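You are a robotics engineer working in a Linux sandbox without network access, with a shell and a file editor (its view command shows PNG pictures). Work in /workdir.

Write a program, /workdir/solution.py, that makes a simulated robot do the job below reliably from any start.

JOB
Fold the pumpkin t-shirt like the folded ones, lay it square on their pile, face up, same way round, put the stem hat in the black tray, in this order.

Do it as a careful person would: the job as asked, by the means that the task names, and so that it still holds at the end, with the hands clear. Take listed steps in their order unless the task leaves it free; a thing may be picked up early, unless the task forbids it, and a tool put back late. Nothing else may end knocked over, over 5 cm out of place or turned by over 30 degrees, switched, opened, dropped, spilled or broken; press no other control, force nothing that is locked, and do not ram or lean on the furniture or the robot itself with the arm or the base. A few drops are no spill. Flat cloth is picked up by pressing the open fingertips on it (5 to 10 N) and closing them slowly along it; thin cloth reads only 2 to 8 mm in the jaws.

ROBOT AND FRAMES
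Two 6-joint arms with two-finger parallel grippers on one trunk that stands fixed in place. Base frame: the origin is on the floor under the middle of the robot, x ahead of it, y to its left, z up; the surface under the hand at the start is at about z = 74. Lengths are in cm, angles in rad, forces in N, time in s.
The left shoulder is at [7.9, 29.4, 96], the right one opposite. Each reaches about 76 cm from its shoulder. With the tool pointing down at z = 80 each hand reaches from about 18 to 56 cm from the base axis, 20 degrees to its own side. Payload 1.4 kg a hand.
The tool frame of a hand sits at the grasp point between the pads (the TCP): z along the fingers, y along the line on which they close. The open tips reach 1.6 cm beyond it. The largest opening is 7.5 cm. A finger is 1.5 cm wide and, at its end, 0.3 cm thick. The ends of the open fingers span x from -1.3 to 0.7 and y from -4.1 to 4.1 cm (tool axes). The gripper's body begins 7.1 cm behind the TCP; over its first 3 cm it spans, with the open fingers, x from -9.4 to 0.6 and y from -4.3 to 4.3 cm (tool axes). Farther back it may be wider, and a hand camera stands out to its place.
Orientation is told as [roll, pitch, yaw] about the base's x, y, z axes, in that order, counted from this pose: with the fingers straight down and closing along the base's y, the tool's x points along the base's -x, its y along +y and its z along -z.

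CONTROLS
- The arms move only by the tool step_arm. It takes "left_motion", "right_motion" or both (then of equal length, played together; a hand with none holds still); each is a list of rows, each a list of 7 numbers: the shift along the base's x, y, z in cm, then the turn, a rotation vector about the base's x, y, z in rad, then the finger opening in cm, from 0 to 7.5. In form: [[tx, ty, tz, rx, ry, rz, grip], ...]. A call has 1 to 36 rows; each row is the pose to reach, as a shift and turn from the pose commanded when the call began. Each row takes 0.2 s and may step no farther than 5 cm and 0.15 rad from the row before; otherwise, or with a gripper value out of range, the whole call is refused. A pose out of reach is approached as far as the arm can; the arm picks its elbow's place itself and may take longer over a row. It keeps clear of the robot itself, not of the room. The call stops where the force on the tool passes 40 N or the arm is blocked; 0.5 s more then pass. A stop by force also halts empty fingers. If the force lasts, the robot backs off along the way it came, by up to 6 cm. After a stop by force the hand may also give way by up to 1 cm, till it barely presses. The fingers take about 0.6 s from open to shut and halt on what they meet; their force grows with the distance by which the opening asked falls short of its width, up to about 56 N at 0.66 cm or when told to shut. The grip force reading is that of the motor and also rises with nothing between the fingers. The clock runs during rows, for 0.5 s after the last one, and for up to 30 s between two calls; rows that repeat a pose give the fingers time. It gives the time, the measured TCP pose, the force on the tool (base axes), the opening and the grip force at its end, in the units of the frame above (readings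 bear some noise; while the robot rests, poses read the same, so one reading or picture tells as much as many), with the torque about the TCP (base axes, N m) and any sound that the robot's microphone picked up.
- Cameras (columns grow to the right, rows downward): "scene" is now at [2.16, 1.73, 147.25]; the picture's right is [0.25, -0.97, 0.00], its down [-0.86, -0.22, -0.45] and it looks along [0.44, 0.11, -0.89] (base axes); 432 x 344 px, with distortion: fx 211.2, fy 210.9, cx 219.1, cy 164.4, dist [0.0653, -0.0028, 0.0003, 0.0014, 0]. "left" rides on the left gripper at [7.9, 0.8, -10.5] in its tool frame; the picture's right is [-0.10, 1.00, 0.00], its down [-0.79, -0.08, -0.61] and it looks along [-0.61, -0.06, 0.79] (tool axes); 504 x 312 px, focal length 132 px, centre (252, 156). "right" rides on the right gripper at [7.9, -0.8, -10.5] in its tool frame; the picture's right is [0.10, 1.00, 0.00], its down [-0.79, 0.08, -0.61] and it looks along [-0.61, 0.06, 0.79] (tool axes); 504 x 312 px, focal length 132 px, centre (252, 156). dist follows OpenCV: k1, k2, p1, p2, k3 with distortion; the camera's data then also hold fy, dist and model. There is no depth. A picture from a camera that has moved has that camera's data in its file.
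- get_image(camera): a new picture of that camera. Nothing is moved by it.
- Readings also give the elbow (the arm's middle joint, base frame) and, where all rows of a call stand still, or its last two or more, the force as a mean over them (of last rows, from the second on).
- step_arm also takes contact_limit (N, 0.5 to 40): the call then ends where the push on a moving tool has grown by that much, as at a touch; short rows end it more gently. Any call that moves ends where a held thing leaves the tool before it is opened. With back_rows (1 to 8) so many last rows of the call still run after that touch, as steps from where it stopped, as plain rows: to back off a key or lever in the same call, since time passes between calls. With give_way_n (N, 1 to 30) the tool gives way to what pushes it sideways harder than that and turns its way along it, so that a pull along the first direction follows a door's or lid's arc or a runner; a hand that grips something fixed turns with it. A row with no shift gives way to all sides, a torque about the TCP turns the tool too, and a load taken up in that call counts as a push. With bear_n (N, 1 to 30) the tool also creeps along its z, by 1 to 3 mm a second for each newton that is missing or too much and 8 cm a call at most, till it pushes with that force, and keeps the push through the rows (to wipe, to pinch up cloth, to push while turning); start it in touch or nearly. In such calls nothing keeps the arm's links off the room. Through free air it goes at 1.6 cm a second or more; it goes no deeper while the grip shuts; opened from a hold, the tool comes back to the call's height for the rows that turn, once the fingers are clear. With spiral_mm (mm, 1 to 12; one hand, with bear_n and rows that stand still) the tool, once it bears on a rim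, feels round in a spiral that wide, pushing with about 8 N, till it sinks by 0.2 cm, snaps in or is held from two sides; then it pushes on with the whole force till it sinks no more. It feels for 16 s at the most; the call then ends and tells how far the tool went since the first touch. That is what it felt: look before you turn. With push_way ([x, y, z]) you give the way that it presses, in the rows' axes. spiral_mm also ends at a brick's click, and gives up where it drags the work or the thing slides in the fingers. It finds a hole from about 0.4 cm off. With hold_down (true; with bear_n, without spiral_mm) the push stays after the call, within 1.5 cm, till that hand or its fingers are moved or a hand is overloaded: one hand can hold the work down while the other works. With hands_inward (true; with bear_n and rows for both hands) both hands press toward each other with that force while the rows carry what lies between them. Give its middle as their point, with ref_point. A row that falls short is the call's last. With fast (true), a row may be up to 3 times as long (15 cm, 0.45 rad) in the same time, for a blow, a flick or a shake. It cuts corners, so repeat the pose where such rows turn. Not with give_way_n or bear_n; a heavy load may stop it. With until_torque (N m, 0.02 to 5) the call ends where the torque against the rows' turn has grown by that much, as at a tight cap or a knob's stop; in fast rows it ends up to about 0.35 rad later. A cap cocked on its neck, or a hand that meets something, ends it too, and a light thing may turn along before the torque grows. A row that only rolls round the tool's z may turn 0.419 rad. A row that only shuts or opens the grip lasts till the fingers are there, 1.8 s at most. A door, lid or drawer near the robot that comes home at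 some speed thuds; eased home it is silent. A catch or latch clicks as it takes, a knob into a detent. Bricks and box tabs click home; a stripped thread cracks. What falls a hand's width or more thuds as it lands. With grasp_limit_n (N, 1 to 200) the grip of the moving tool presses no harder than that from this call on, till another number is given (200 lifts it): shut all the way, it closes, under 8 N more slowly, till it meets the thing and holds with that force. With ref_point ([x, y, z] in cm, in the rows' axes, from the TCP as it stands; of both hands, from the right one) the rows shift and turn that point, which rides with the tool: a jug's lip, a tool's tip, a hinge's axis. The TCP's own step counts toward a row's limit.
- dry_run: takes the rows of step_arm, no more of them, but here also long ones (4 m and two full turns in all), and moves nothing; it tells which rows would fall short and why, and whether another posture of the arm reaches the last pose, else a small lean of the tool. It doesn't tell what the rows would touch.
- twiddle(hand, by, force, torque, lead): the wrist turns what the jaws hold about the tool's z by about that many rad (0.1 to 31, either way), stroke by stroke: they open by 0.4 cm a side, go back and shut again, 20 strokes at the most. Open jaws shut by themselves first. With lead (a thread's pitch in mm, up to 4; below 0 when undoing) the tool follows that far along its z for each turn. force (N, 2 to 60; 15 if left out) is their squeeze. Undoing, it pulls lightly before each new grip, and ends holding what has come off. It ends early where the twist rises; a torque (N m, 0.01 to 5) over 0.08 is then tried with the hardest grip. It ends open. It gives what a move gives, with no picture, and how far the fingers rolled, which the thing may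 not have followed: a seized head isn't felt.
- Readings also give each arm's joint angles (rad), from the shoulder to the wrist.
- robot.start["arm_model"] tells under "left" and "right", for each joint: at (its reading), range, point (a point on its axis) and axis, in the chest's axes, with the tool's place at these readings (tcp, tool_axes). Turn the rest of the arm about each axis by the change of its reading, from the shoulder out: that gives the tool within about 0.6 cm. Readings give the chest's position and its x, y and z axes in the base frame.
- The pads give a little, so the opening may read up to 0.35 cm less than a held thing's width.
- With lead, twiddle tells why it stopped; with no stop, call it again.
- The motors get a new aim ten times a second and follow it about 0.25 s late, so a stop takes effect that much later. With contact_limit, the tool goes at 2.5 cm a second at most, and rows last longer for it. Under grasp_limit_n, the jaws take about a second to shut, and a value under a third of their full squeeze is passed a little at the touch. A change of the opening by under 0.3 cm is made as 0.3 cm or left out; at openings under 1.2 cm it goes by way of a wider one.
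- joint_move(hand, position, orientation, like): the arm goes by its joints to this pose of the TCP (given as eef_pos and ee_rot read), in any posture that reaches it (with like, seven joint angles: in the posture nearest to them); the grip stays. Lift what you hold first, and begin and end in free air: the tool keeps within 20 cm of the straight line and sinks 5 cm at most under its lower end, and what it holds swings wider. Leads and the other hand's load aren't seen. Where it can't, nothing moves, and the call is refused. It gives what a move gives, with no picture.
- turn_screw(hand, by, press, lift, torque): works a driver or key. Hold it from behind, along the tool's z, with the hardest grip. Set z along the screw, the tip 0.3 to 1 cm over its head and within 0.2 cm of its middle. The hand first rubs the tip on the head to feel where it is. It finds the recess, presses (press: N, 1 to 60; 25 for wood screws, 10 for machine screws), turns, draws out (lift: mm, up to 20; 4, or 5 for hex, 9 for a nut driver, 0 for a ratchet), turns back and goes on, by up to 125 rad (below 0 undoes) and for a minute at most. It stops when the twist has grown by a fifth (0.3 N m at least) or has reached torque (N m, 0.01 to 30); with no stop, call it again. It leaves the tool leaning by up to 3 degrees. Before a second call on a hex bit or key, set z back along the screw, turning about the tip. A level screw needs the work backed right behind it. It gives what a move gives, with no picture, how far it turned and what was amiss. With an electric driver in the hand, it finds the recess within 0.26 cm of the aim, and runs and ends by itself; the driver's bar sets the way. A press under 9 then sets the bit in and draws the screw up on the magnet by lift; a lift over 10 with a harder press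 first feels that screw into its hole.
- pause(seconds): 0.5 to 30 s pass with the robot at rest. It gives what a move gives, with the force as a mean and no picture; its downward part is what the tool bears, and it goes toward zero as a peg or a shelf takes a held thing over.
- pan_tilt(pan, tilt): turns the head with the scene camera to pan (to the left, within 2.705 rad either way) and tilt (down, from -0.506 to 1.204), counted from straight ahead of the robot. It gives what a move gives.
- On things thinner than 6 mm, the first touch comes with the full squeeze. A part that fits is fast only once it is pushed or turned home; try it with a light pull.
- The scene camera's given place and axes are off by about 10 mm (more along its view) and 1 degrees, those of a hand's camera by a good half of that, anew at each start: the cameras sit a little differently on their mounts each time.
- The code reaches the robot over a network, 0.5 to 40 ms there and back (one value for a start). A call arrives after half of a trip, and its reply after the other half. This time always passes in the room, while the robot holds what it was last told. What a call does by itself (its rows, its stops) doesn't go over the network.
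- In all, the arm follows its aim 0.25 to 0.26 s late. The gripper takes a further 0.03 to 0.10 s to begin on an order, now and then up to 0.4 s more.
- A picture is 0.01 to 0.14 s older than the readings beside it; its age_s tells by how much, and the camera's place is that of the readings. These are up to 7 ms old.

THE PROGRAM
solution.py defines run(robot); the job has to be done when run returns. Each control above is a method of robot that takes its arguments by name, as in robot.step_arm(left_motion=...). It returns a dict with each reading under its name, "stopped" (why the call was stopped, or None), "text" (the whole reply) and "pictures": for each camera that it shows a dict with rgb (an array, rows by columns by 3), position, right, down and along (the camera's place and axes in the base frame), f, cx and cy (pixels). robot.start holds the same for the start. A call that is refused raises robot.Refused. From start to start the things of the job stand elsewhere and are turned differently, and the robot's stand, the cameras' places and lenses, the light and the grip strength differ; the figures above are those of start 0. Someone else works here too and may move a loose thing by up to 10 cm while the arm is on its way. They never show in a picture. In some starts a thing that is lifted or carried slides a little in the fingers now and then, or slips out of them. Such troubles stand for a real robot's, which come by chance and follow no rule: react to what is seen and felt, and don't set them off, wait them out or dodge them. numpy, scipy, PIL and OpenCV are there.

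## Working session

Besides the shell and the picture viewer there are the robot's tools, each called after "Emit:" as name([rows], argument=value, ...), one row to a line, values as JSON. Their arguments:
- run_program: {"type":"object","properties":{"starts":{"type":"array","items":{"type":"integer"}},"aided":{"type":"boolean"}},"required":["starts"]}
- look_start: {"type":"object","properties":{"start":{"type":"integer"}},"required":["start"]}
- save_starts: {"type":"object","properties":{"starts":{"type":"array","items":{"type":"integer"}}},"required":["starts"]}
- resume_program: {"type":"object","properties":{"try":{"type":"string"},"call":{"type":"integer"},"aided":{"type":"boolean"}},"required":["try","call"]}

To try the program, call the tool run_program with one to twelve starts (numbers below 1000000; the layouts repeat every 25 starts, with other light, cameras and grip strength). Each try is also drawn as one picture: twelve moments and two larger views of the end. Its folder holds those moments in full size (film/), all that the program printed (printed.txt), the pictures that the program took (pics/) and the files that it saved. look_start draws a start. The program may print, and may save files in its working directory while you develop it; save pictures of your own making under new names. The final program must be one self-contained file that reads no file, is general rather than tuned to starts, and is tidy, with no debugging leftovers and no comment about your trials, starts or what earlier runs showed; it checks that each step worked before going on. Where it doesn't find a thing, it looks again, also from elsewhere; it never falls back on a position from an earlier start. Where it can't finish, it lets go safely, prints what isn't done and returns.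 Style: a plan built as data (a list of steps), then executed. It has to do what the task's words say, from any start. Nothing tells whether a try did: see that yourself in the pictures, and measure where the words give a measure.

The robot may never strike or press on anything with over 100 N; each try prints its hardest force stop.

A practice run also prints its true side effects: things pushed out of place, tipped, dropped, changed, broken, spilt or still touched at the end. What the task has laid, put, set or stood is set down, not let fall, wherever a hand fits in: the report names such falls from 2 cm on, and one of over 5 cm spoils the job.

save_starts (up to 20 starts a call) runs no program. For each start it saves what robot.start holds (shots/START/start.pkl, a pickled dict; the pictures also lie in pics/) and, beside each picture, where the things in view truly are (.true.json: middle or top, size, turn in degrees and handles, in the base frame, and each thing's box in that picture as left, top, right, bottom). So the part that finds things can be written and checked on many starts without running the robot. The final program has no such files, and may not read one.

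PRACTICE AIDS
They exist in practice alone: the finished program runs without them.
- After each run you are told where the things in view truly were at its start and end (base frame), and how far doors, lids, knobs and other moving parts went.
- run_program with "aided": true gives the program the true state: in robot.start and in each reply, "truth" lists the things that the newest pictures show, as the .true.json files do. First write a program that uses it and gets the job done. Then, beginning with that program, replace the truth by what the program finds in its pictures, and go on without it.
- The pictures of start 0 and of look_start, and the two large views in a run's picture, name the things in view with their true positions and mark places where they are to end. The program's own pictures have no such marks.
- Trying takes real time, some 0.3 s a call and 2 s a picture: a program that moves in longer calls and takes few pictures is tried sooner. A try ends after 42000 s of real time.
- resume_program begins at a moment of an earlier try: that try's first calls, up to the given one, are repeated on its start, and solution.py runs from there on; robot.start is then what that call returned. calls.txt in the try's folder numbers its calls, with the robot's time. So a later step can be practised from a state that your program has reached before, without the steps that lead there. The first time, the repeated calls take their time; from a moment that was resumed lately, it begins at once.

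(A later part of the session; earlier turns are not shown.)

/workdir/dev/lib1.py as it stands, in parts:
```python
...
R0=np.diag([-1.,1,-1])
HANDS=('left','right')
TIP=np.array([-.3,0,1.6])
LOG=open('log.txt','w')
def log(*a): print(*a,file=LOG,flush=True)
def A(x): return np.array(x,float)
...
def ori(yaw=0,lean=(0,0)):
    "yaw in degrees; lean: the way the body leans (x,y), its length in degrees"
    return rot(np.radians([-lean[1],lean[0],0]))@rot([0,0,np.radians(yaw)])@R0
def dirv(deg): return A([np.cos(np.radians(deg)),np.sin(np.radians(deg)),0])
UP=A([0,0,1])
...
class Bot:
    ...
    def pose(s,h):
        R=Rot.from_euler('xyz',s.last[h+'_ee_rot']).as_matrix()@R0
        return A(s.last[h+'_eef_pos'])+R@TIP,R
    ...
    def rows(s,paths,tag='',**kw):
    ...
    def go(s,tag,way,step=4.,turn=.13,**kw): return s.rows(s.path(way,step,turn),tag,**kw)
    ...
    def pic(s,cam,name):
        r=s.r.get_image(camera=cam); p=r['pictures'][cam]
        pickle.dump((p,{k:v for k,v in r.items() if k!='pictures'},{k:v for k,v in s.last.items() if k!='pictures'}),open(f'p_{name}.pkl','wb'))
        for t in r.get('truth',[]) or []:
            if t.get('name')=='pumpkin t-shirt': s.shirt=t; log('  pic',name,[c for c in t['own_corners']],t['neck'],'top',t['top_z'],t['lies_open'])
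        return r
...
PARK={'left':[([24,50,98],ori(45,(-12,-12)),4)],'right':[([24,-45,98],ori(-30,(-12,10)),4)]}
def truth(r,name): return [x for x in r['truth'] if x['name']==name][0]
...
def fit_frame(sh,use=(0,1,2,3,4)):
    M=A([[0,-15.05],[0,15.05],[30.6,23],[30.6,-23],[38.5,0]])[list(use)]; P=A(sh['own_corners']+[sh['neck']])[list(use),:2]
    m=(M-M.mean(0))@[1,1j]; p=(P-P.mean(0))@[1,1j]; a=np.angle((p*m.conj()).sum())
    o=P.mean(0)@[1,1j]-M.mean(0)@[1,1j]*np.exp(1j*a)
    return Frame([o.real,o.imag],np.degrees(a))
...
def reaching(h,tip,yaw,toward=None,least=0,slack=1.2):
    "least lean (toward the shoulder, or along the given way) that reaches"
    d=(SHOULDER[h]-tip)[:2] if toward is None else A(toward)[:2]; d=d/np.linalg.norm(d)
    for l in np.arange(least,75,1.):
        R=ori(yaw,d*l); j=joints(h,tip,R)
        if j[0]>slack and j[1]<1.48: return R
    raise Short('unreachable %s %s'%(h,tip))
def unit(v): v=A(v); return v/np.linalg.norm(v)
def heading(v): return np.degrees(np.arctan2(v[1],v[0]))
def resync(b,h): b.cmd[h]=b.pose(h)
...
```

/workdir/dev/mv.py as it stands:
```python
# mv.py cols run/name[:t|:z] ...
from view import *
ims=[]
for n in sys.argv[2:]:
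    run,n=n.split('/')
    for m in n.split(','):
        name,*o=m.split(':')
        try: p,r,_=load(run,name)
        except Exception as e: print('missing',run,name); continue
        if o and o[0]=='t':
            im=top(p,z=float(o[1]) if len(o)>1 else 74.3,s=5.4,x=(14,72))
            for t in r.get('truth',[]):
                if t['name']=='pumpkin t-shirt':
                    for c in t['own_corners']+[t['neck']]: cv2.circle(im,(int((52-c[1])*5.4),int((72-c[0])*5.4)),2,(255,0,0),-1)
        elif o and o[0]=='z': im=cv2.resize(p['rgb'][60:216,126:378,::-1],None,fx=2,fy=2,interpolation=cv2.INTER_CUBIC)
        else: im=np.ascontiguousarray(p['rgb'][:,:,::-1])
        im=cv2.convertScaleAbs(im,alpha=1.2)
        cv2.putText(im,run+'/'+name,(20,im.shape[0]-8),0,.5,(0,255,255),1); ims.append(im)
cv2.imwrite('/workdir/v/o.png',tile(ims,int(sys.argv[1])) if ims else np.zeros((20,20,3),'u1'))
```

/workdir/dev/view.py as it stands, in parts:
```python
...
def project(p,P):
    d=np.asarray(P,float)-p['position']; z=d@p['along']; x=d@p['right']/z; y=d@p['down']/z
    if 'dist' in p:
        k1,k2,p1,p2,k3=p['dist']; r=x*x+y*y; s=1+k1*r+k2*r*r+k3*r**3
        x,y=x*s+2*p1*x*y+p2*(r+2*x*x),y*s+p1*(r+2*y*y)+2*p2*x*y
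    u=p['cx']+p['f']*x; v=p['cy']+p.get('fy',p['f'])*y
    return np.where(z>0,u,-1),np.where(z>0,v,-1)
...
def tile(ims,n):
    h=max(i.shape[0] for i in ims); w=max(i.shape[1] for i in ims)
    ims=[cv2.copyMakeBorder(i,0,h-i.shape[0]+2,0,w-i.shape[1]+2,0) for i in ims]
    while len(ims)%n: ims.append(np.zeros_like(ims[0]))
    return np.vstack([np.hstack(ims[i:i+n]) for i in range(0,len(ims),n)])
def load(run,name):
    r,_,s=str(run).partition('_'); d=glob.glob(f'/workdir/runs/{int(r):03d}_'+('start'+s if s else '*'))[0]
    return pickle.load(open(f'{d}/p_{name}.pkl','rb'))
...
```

```bash
cd /workdir/dev; cat > lg.sh <<'EOF'
#!/bin/bash
# lg.sh run_start pattern : compact log
f=$(ls -d /workdir/runs/$(printf %03d ${1%_*})_start${1#*_})/log.txt
awk '/^\[/{if(l)print l; l=$0; next}{sub(/^ +/,""); if($1=="pic"||$1=="!!"){if(l)print l; l=""; print "   " $0} else l=l" "$0}END{print l}' $f | tr -s ' ' | grep -E "${2:-.}" | cut -c1-170
EOF
chmod +x lg.sh; for s in 4 7; do ./lg.sh 7_$s 'pinch|ease|!!|pic [A-D]'; done; python3 mv.py 3 7_4/A:t,B:t,D:t 7_7/A:t,B:t,D:t
```

```text
[9.6] pinch l [20.94 22.61 74.94] [ 0.1 23.5 0.4] F [-0.5, 1.8, 5.4] o 0.18 53.2 cmd [21.53 22.28 74.94]
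[10.6] ease l [21.11 22.23 75.94] [ 0.2 22.8 0.3] F [-0.8, 0.5, -1.4] o 0.18 52.2 cmd [21.53 21.98 76.94]
 !! left hand out of reach, approached as far as the arm can: row 1 (row 1: joint 4 at its end (1 is at the shoulder); short by 1.0 cm and 0.0 rad)
[10.2] pinch l [20.51 35.91 73.93] [ 0.3 24.7 -0.4] F [-0.3, 0.9, 4.1] o 0.3 58.1 cmd [20.99 35.66 73.93]
[11.1] ease l [21.01 35.57 74.63] [ 0.4 23.5 -0.1] F [0.6, -0.1, 0.7] o 0.3 58.3 cmd [20.99 35.36 75.93]
 pic A [[18.1, 9.5, 74.2], [21.9, 29.9, 77.6], [47.9, 46.8, 74.1], [48.7, 1.1, 74.2]] [56.7, 24.2, 74.2] top 78.5 0.96
[24.8] pinch l [45.79 43.55 74.14] [ 0. -1.4 27. ] F [-3.6, 1.1, 5.9] o 0.33 58.0 cmd [45.87 42.49 74.14]
[25.7] ease l [45.58 43. 74.38] [ 0. -0.6 27.3] F [1.0, 0.2, 0.2] o 0.33 57.6 cmd [46.01 42.22 76.14]
 pic B [[18.1, 9.5, 74.2], [24.5, 23.4, 75.5], [49.3, 25.9, 76.0], [48.9, 1.3, 74.2]] [56.4, 24.5, 74.2] top 78.2 0.77
[42.6] pinch l [19.61 11.48 74.12] [-0.8 29.6 0.8] F [0.9, -1.4, 4.6] o 0.46 8.7 cmd [20.12 11.99 74.12]
[43.5] ease l [19.45 12.18 74.67] [-0.2 28.8 0.5] F [-0.3, 0.1, -0.2] o 0.46 8.1 cmd [20.12 12.29 76.12]
 pic C [[22.5, 22.5, 75.9], [23.4, 23.3, 75.0], [48.5, 25.4, 76.0], [46.9, 1.2, 74.1]] [55.6, 23.9, 74.2] top 78.0 0.68
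[58.8] pinch l [44.33 4.45 74.26] [ -0.5 -2.3 -28.5] F [-0.6, -0.7, 5.3] o 0.4 12.1 cmd [44.36 5.06 74.26]
[59.7] ease l [44.23 5.02 74.5 ] [ -0.3 -1.5 -28.4] F [1.0, -2.1, -0.1] o 0.4 12.8 cmd [44.51 5.32 76.26]
 pic D [[22.5, 22.6, 75.9], [23.4, 23.3, 74.9], [48.1, 24.9, 75.7], [49.4, 24.9, 77.3]] [55.3, 23.2, 74.2] top 78.2 0.48
missing 7_4 A
missing 7_4 B
missing 7_4 D
```

View /workdir/v/o.png

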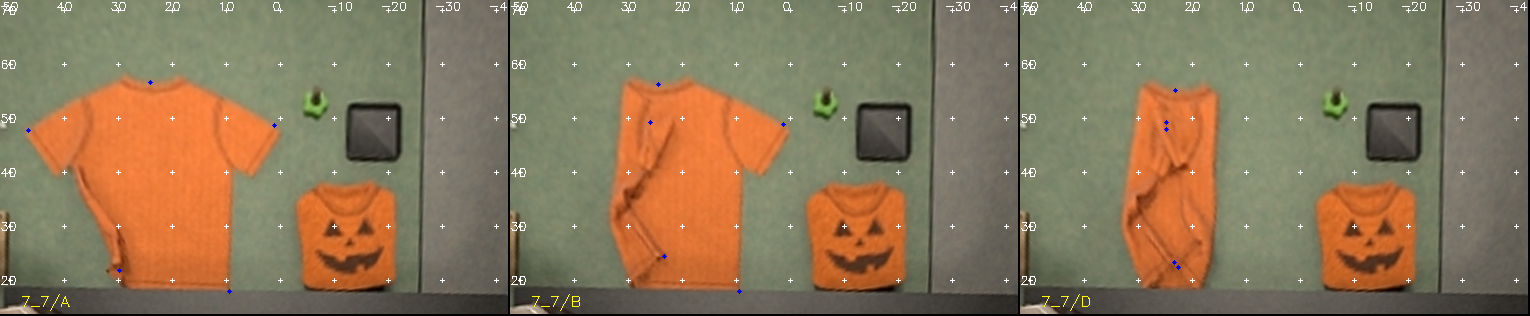

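```bash
cd /workdir/dev; python3 mv.py 4 7_7/a0:z,a1:z,a2:z,a3:z,b1,b2,b3,d3 7_4/a0:z,a1:z,a2:z,a3:z; python3 -c "
import cv2; i=cv2.imread('/workdir/v/o.png'); cv2.imwrite('/workdir/v/o.png',cv2.resize(i,None,fx=.8,fy=.8,interpolation=cv2.INTER_AREA))"; ./lg.sh 7_7 'arc|pic [a-d][23]'
```

```text
[13.8] arc l [23.34 28.71 76.34] [25.1 20.3 9.6] F [-1.9, 0.7, -0.1] o 0.3 58.2 cmd [23.21 29.23 76.13]
 pic a2 [[18.1, 9.5, 74.2], [21.9, 29.7, 77.3], [47.6, 46.6, 74.2], [48.7, 1.1, 74.2]] [56.7, 24.2, 74.2] top 78.2 0.94
 pic a3 [[18.1, 9.5, 74.2], [21.9, 29.9, 77.6], [47.9, 46.8, 74.1], [48.7, 1.1, 74.2]] [56.7, 24.2, 74.2] top 78.5 0.96
[30.2] arc l [46.77 24.23 78.26] [ -0.3 -0.8 -25.5] F [0.2, 0.7, 0.1] o 0.3 57.5 cmd [46.3 24.45 77.64]
 pic b2 [[18.1, 9.5, 74.2], [24.5, 23.4, 75.5], [49.9, 23.7, 79.0], [48.9, 1.3, 74.2]] [56.4, 24.5, 74.2] top 79.8 0.77
 pic b3 [[18.1, 9.5, 74.2], [24.5, 23.4, 75.5], [49.3, 25.9, 76.0], [48.9, 1.3, 74.2]] [56.4, 24.5, 74.2] top 78.2 0.77
[46.2] arc l [22.93 19.23 76.78] [-26.9 23.7 -12.2] F [-0.1, -0.4, 0.7] o 0.46 6.4 cmd [22.36 19.11 76.32]
 pic c2 [[21.1, 18.7, 77.4], [23.5, 22.9, 75.5], [48.5, 25.4, 76.0], [46.5, 1.3, 74.2]] [55.6, 23.9, 74.2] top 78.2 0.66
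 pic c3 [[22.5, 22.5, 75.9], [23.4, 23.3, 75.0], [48.5, 25.4, 76.0], [46.9, 1.2, 74.1]] [55.6, 23.9, 74.2] top 78.0 0.68
[64.2] arc l [45.6 24.58 78.2 ] [-16.8 8.3 22.8] F [-2.3, -1.0, 0.4] o 0.4 12.1 cmd [45.49 23.98 77.76]
 pic d2 [[22.5, 22.6, 75.9], [23.4, 23.3, 74.9], [48.3, 24.9, 75.9], [49.6, 25.0, 78.1]] [55.3, 23.2, 74.2] top 79.4 0.49
 pic d3 [[22.5, 22.6, 75.9], [23.4, 23.3, 74.9], [48.1, 24.9, 75.7], [49.4, 24.9, 77.3]] [55.3, 23.2, 74.2] top 78.2 0.48
```

View /workdir/v/o.png

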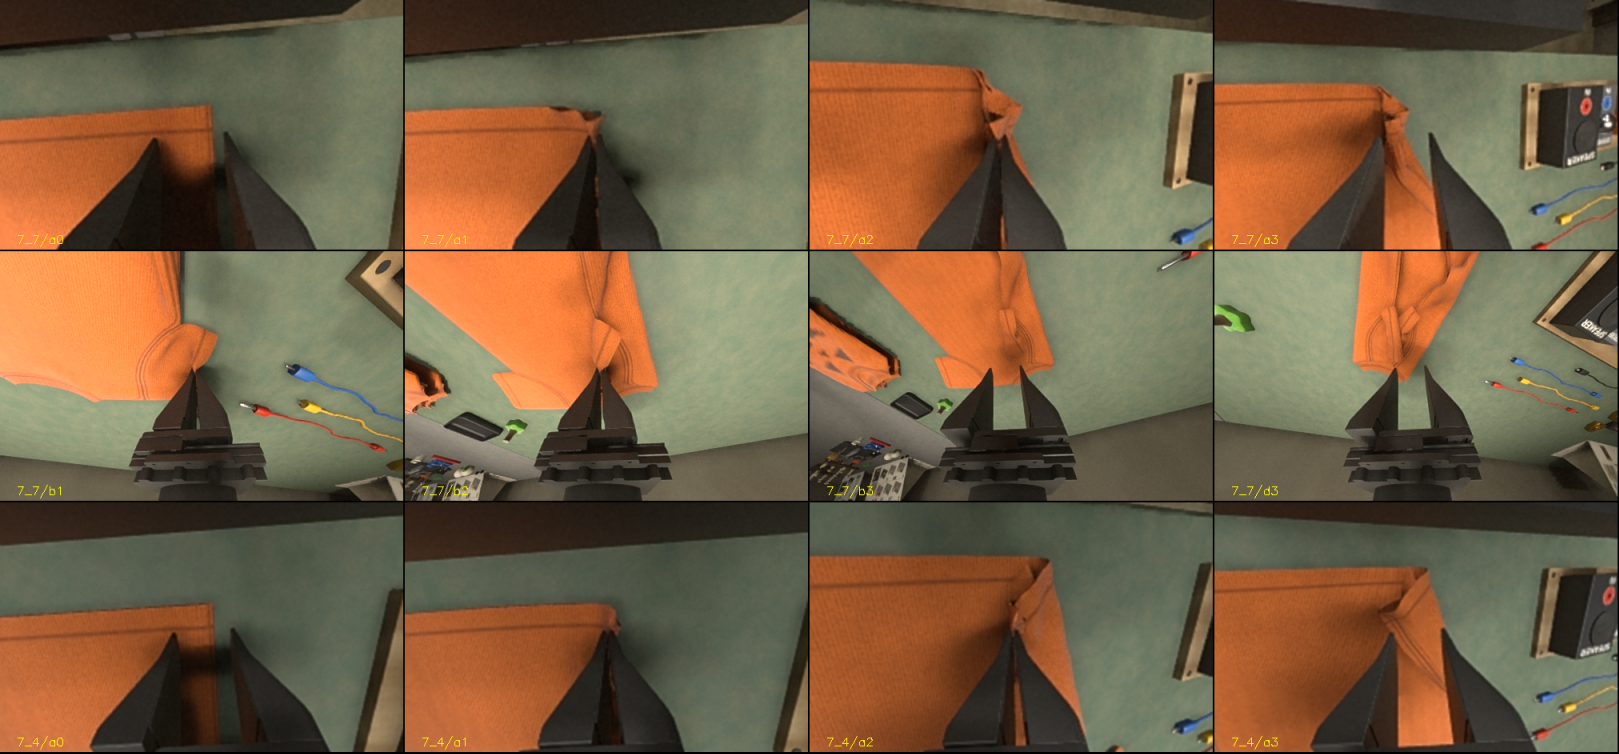

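```bash
cd /workdir/dev
cat > t.py <<'EOF'
exec(open('lib1.py').read())
from view import *
def tips(p,r,h):
    R=Rot.from_euler('xyz',r[h+'_ee_rot']).as_matrix()@R0; g=r[h+'_opening']
    return [A(r[h+'_eef_pos'])+R@A([0,s*(g/2+.15),1.6]) for s in (-1,1)]
ims=[]
items=[(pickle.load(open(f'/workdir/shots/{i}/start.pkl','rb')),h) for i in range(6) for h in HANDS]
items=[(s['pictures'][h],s,h) for s,h in items]+[(load('7_7',n)[0],load('7_7',n)[2],'left') for n in ('a0','b0','c0','d0')]+[(load('7_4',n)[0],load('7_4',n)[2],'left') for n in ('a0','a3')]
for p,r,h in items:
    im=cv2.resize(p['rgb'][115:175,192:312,::-1],None,fx=4,fy=4,interpolation=cv2.INTER_CUBIC); im=cv2.convertScaleAbs(im,alpha=1.5)
    for t in tips(p,r,h):
        u,v=project(p,t); cv2.circle(im,(int((u-192+.5)*4),int((v-115+.5)*4)),2,(255,255,0),-1)
    ims.append(im)
cv2.imwrite('/workdir/v/o.png',cv2.resize(tile(ims,4),None,fx=.8,fy=.8))
EOF
python3 t.py
```

```text
(no output)
```

View /workdir/v/o.png

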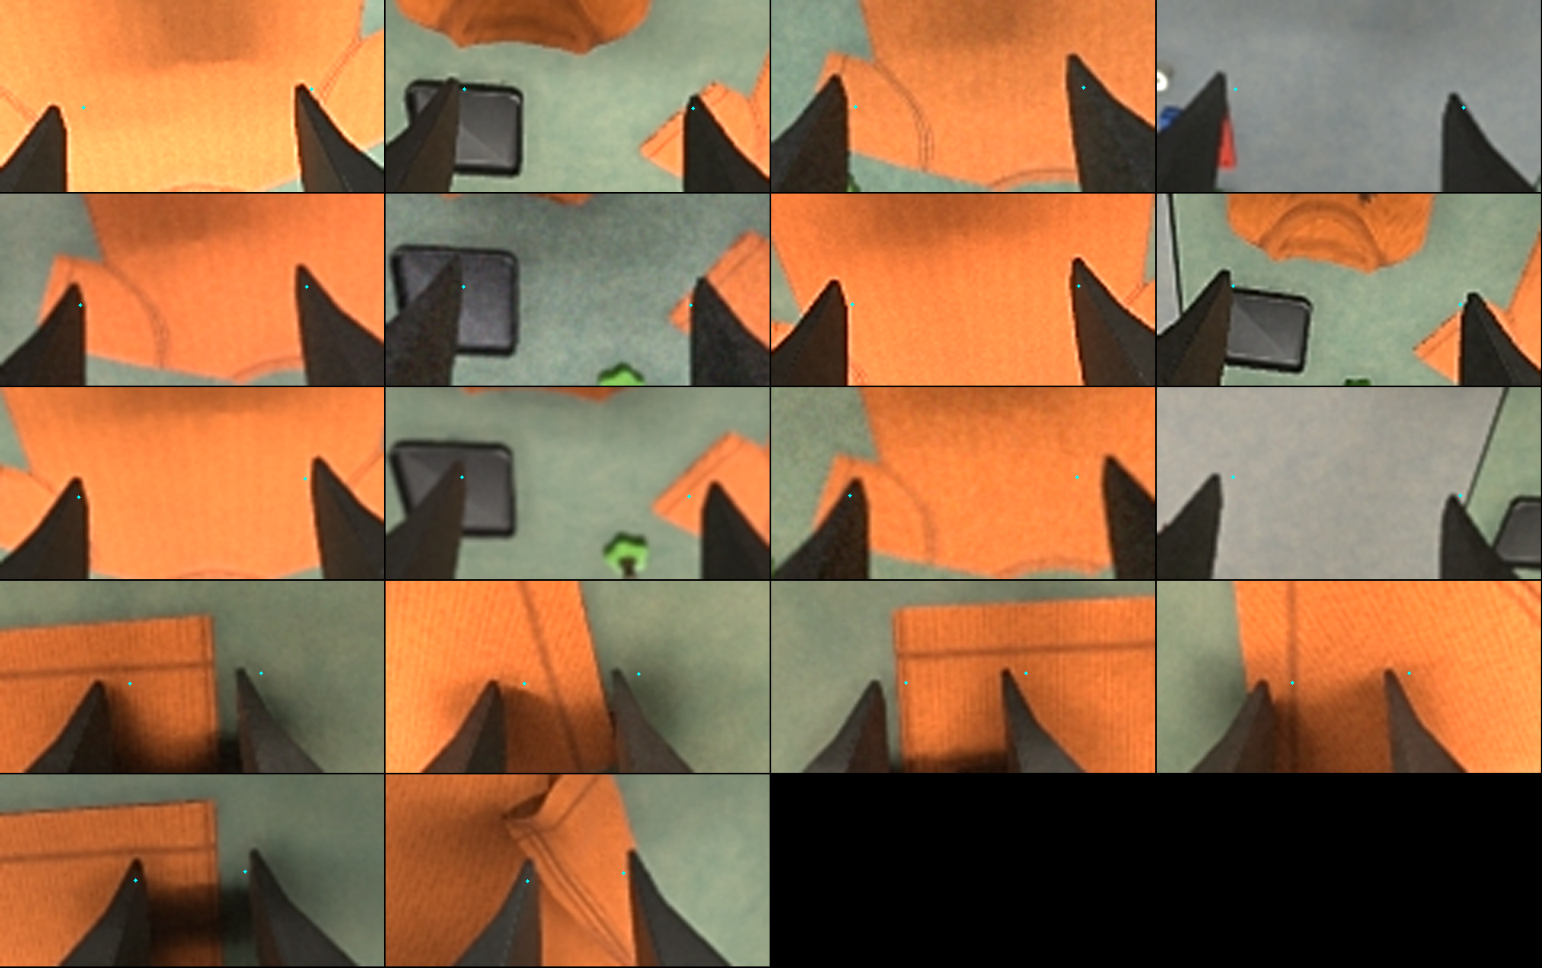

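```bash
cd /workdir/dev && sed -i 's/^TIP=np.array(\[-.3,0,1.6\])/TIP=np.array([0,0,1.6])/' lib1.py && cat >> lib1.py <<'EOF'
from scipy.optimize import least_squares
def project(p,P):
    d=np.asarray(P,float)-p['position']; z=d@p['along']; x=d@p['right']/z; y=d@p['down']/z
    if 'dist' in p:
        k1,k2,p1,p2,k3=p['dist']; r=x*x+y*y; s=1+k1*r+k2*r*r+k3*r**3
        x,y=x*s+2*p1*x*y+p2*(r+2*x*x),y*s+p1*(r+2*y*y)+2*p2*x*y
    return np.where(z>0,p['cx']+p['f']*x,-9),np.where(z>0,p['cy']+p.get('fy',p['f'])*y,-9)
def sample(p,P):
    u,v=project(p,P)
    return cv2.remap(p['rgb'].astype('f4'),np.atleast_2d(u).astype('f4'),np.atleast_2d(v).astype('f4'),cv2.INTER_LINEAR)
def redness(im): return (im[...,0]-im[...,1])/(im.sum(-1)+12)
def mount_error(p,tip,R,g):
    apex=[tip+R@A([.45,s*(g/2+.15),0]) for s in (-1,1)]; seen=[]
    for a in apex:
        u,v=(int(x) for x in project(p,a))
        w=cv2.resize(p['rgb'][v-18:v+20,u-17:u+18].max(2).astype('f4'),None,fx=4,fy=4,interpolation=cv2.INTER_CUBIC)
        dark=np.percentile(w[-16:],8); bright=np.percentile(w[:24],20)
        if bright<1.7*dark: return None
        n,lab=cv2.connectedComponents((w<(dark+bright)/2).astype('u1'))
        k=np.bincount(lab[-1][lab[-1]>0]).argmax(); r,c=np.nonzero(lab==k)
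        if r.min()<8: return None
        seen.append([u-17+(c[r<r.min()+6].mean()+.5)/4-.5,v-18+(r.min()+2.5)/4-.5])
    fit=least_squares(lambda t:(np.stack(project({**p,'position':p['position']+R@t},A(apex)),1)-seen).ravel(),np.zeros(3))
    return fit.x if np.abs(fit.fun).max()<1.5 else None
def hand_pic(b,h,name):
    p=b.pic(h,name)['pictures'][h]; tip,R=b.pose(h)
    if not hasattr(b,'mount'): b.mount={}
    if b.mount.get(h) is None: b.mount[h]=mount_error(p,tip,R,b.last[h+'_opening']); log('  !! mount',h,b.mount[h])
    return {**p,'position':p['position']+R@b.mount[h]}
def edge_offset(p,tip,inward,z=74.4,span=(-.3,1.)):
    "how far the cloth's edge lies outward of the tool's middle"
    along=np.cross(UP,inward); along*=np.sign(along@(p['position']-tip))
    a=np.linspace(*span,8); t=np.arange(-2.3,2.3,.04); base=A([tip[0],tip[1],z])
    red=redness(sample(p,base+a[:,None,None]*along-t[None,:,None]*inward))
    level=(np.percentile(red,95)+np.percentile(red,5))/2
    if np.percentile(red,95)<.1: return -3.
    if np.percentile(red,5)>.1: return 3.
    e=t[np.argmax(np.cumsum(red-level,1),1)]
    return np.polyval(np.polyfit(a,e,1),0)
def edge_pinch(b,h,edge,inward,R,d,name,out=1.3,force=5,asym=1.):
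    c=edge+inward*(d-out)/2
    if getattr(b,'mount',{}).get(h) is None:
        b.go('high',{h:[(c+UP*8-R[:,2]*2,R,5.5)]}); hand_pic(b,h,name+'m')
        b.go('over',{h:[(c+UP*1.6,R,5.5)]})
    else: b.go('over',{h:[(c+UP*6-R[:,2]*2,R,5.5),(c+UP*1.6,R,5.5)]})
    for k in range(4):
        tip=b.pose(h)[0]; e=edge_offset(hand_pic(b,h,name+'h'),tip,inward); op=2*(d-e)
        log('  !! edge',round(e,2),'op',round(op,2))
        if op/2-e>.8 and op<5.6 and tip[2]<76.3: break
        b.go('align',{h:[(b.cmd[h][0]-inward*(e-(d-out)/2)+UP*(75.5-tip[2]),R,5.5)]*2})
    b.rows({h:[(*b.cmd[h],op)]*8},'press',bear_n=force,push_way=[0,0,-1])
    e=edge_offset(hand_pic(b,h,name+'0'),b.pose(h)[0],inward,b.pose(h)[0][2],(.5,1.2)); log('  !! depth',round(e+b.last[h+'_opening']/2,2))
    p=b.cmd[h][0]; n=5
    b.rows({h:[(p+inward*(asym*op/2+.15)*min(1,k/n),R,op*(1-min(1,k/n))) for k in range(1,n+2)]},'pinch',bear_n=force,push_way=[0,0,-1])
    z=b.pose(h)[0][2]
    b.go('ease',{h:[(b.cmd[h][0]+UP*2.5+inward*.3,None,0)]*2})
    resync(b,h); b.pic(h,name+'1')
    return z
def look(b,name):
    way={}
    for h in HANDS:
        p,R=b.cmd[h]; q=A([max(p[0],26),p[1],max(86,p[2])]); yaw=heading(-R[:,0]+0) if abs(R[2,0])<.9 else 0
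        way[h]=[(q,reaching(h,q,yaw,slack=3,least=10) if p[2]<90 else R,None)]+PARK[h]
    b.go('park',way,step=4.8,turn=.145)
    for h in HANDS: resync(b,h)
    b.pic('scene',name)
EOF
cat > e5.py <<'EOF'
def main(b,robot):
    sh=truth(robot.start,'pumpkin t-shirt'); S=fit_frame(sh); asym=1. if S.o[1]>24 else 0.
    b.go('park',{'right':PARK['right']})
    for k,(u,s,d) in enumerate([(15,1,1.3),(15,-1,1.7),(6,1,2.1),(6,-1,2.5),(27,1,1.5),(27,-1,1.9)]):
        if k: S=fit_frame(b.shirt)
        if u<20: edge=S(u,s*15.05); inward=-s*S.v
        else: edge=S(27,s*21.2); inward=unit(.45*S.u-s*.89*S.v)
        yaw=heading(-s*inward)-90
        R=ori(yaw,(20,0)) if u<10 else reaching('left',edge,yaw,toward=-dirv(yaw),slack=2)
        log('  !! test',k,u,s,d)
        edge_pinch(b,'left',edge,inward,R,d,'abcdef'[k],asym=asym)
        p=b.cmd['left'][0]
        b.go('open',{'left':[(p-inward*1.5,None,0),(p-inward*1.5,None,3),(p-inward*3+UP*.5,None,3),(p-inward*3+UP*4-R[:,2],None,3)]},step=2)
        b.pic('left','abcdef'[k]+'3')
def run(robot):
    b=Bot(robot)
    try: main(b,robot)
    except Short as e: print('short',e)
EOF
cat > t.py <<'EOF'
exec(open('lib1.py').read())
from view import load
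for i in range(6):
  s=pickle.load(open(f'/workdir/shots/{i}/start.pkl','rb'))
  for h in HANDS:
    R=Rot.from_euler('xyz',s[h+'_ee_rot']).as_matrix()@R0
    print(i,h,mount_error(s['pictures'][h],A(s[h+'_eef_pos'])+R@TIP,R,s[h+'_opening']))
EOF
python3 t.py; cat lib1.py e5.py > ../solution.py
```

```text
0 left [-0.2794254   0.58472334  0.96626627]
0 right [-0.61343638  0.4650509   1.12695935]
1 left [-0.72706263  0.39860444 -0.05540613]
1 right [-0.06030629  0.46093616  0.03657615]
2 left [-0.15354629  0.16067104 -0.22973409]
2 right None
3 left [-0.77209956  0.18159123  0.43844255]
3 right None
4 left [-0.50739264 -0.27307487  0.43642251]
4 right None
5 left [-0.71797368 -0.69419184  1.04032496]
5 right [-0.31140915  0.23921811  1.19391561]
```

Emit:
run_program(starts=[1,6], aided=true)

```text
start 1: the program ran to its end; ended at 67 s after 69 calls; force stops 0; side effects: none; picture: runs/008_start1/film.png
truly, at the start (base frame, cm): pumpkin t-shirt middle [41.1, 25.0, 74.2], its own corners (two of the hem, then the upper outer ends) [[20.3, 10.3, 74.2], [20.8, 40.4, 74.3], [51.5, 47.9, 74.3], [50.8, 1.8, 74.3]], the middle of its top edge [59.1, 24.7, 74.2], 100% lying open; stem hat middle [57.7, 2.3, 76.3], turned -64.0 degrees; tray top [47.7, -16.5, 74.4], turned -90.0 degrees; red tie bar middle [55.7, -58.8, 75.2], turned 0.0 degrees; blue eye lever middle [56.5, -63.5, 75.3], turned 0.0 degrees; blue eye lever middle [56.5, -68.5, 75.3], turned 0.0 degrees; folded pumpkin t-shirt middle [28.0, -11.1, 77.0], turned -90.0 degrees; eyeball middle [65.7, -60.8, 75.7], turned -125.0 degrees; folded pumpkin t-shirt middle [28.6, -11.7, 75.0], turned -93.0 degrees; black tray middle [47.7, -16.5, 74.9], turned -90.0 degrees; eyeball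 middle [65.7, -68.0, 75.7], turned -65.0 degrees; blue plug middle [40.2, 54.6, 74.7], turned 90.0 degrees; red plug middle [48.2, 54.3, 74.7], turned 90.0 degrees
truly, at the end (base frame, cm): pumpkin t-shirt middle [39.8, 24.4, 74.2], its own corners (two of the hem, then the upper outer ends) [[19.4, 9.9, 74.2], [20.1, 39.9, 74.3], [50.1, 46.9, 74.3], [49.1, 1.8, 74.5]], the middle of its top edge [57.6, 24.0, 74.2], 100% lying open; stem hat middle [57.7, 2.3, 76.3], turned -64.0 degrees; tray top [47.7, -16.5, 74.4], turned -90.0 degrees; black tray middle [47.7, -16.5, 74.9], turned -90.0 degrees; folded pumpkin t-shirt middle [28.0, -11.1, 77.0], turned -90.0 degrees; folded pumpkin t-shirt middle [28.6, -11.7, 75.0], turned -93.0 degrees; red tie bar middle [55.7, -58.8, 75.2], turned 0.0 degrees

start 6: the program ran to its end; ended at 82 s after 77 calls; force stops 0; side effects: none; picture: runs/008_start6/film.png
truly, at the start (base frame, cm): pumpkin t-shirt middle [42.7, 19.8, 74.2], its own corners (two of the hem, then the upper outer ends) [[21.7, 5.3, 74.2], [22.6, 35.4, 74.3], [53.5, 42.5, 74.3], [52.1, -3.5, 74.3]], the middle of its top edge [60.7, 19.3, 74.2], 100% lying open; stem hat middle [58.6, -9.2, 76.3], turned -106.0 degrees; tray top [52.7, -21.5, 74.4], turned -90.0 degrees; folded pumpkin t-shirt middle [33.1, -16.1, 77.0], turned -88.0 degrees; folded pumpkin t-shirt middle [33.8, -16.7, 75.0], turned -90.0 degrees; blue plug middle [45.2, 49.6, 74.7], turned 90.0 degrees; red plug middle [53.2, 49.3, 74.7], turned 90.0 degrees; black tray middle [52.7, -21.5, 74.9], turned -90.0 degrees
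truly, at the end (base frame, cm): pumpkin t-shirt middle [41.4, 17.6, 74.2], its own corners (two of the hem, then the upper outer ends) [[21.7, 2.8, 74.2], [21.5, 32.8, 74.3], [51.3, 40.3, 74.3], [50.8, -5.3, 74.6]], the middle of its top edge [59.2, 17.5, 74.2], 100% lying open; stem hat middle [58.6, -9.2, 76.3], turned -106.0 degrees; tray top [52.7, -21.5, 74.4], turned -90.0 degrees; folded pumpkin t-shirt middle [33.1, -16.1, 77.0], turned -88.0 degrees; folded pumpkin t-shirt middle [33.8, -16.7, 75.0], turned -90.0 degrees; black tray middle [52.7, -21.5, 74.9], turned -90.0 degrees
```

```bash
cd /workdir/dev; for s in 1 6; do ./lg.sh 8_$s 'ease|!!' | sed 's/.*ease.* o /   o /; s/cmd.*//' | tr '\n' ' ' | sed 's/!! test/\ntest/g' | tr -s ' '; echo; done; python3 mv.py 6 8_1/a1:z,b1:z,c1:z,d1:z,e1:z,f1:z 8_6/a1:z,b1:z,c1:z,d1:z,e1:z,f1:z;  python3 -c "
import cv2; i=cv2.imread('/workdir/v/o.png'); cv2.imwrite('/workdir/v/o.png',cv2.resize(i,None,fx=.55,fy=.55,interpolation=cv2.INTER_AREA))"
```

```text
 
test 0 15 1 1.3 !! mount left [-0.73546535 0.3489175 -0.03786024] !! edge 0.6 op 1.39 !! edge 0.09 op 2.42 !! depth 1.25 o 0.0 41.0 
test 1 15 -1 1.7 !! edge 0.52 op 2.35 !! edge 0.4 op 2.6 !! depth 1.77 o 0.0 40.6 
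test 2 6 1 2.1 !! edge 0.91 op 2.39 !! edge 0.48 op 3.24 !! depth 1.9 o 0.16 53.6 
test 3 6 -1 2.5 !! edge 0.93 op 3.13 !! edge 0.75 op 3.5 !! depth 2.57 o 0.46 6.0 
test 4 27 1 1.5 !! edge 1.71 op -0.43 !! edge 0.28 op 2.45 !! depth 1.35 o 0.22 33.3 
test 5 27 -1 1.9 !! edge 3.0 op -2.2 !! edge -0.18 op 4.17 !! depth 1.85 o 0.18 42.6 
 
test 0 15 1 1.3 !! mount left [-0.22392783 0.47540552 -0.41812767] !! edge 0.54 op 1.53 !! edge 0.2 op 2.2 !! depth 1.13 o 0.08 
test 1 15 -1 1.7 !! edge 1.02 op 1.35 !! edge 0.78 op 1.84 !! edge -0.04 op 3.48 !! depth 1.7 o 0.0 38.4 
test 2 6 1 2.1 !! edge 0.97 op 2.25 !! edge 0.48 op 3.24 !! depth 2.0 o 0.0 38.2 
test 3 6 -1 2.5 !! edge 1.63 op 1.74 !! edge 1.08 op 2.83 !! edge 0.54 op 3.93 !! depth 2.33 o 0.24 47.9 
test 4 27 1 1.5 !! edge 1.55 op -0.09 !! edge 0.44 op 2.12 !! edge 0.11 op 2.77 !! depth 1.42 o 0.2 50.1 
test 5 27 -1 1.9 !! edge 3.0 op -2.2 !! edge 0.98 op 1.84 !! edge 0.04 op 3.71 !! depth 1.88 o 0.2 42.9 
```

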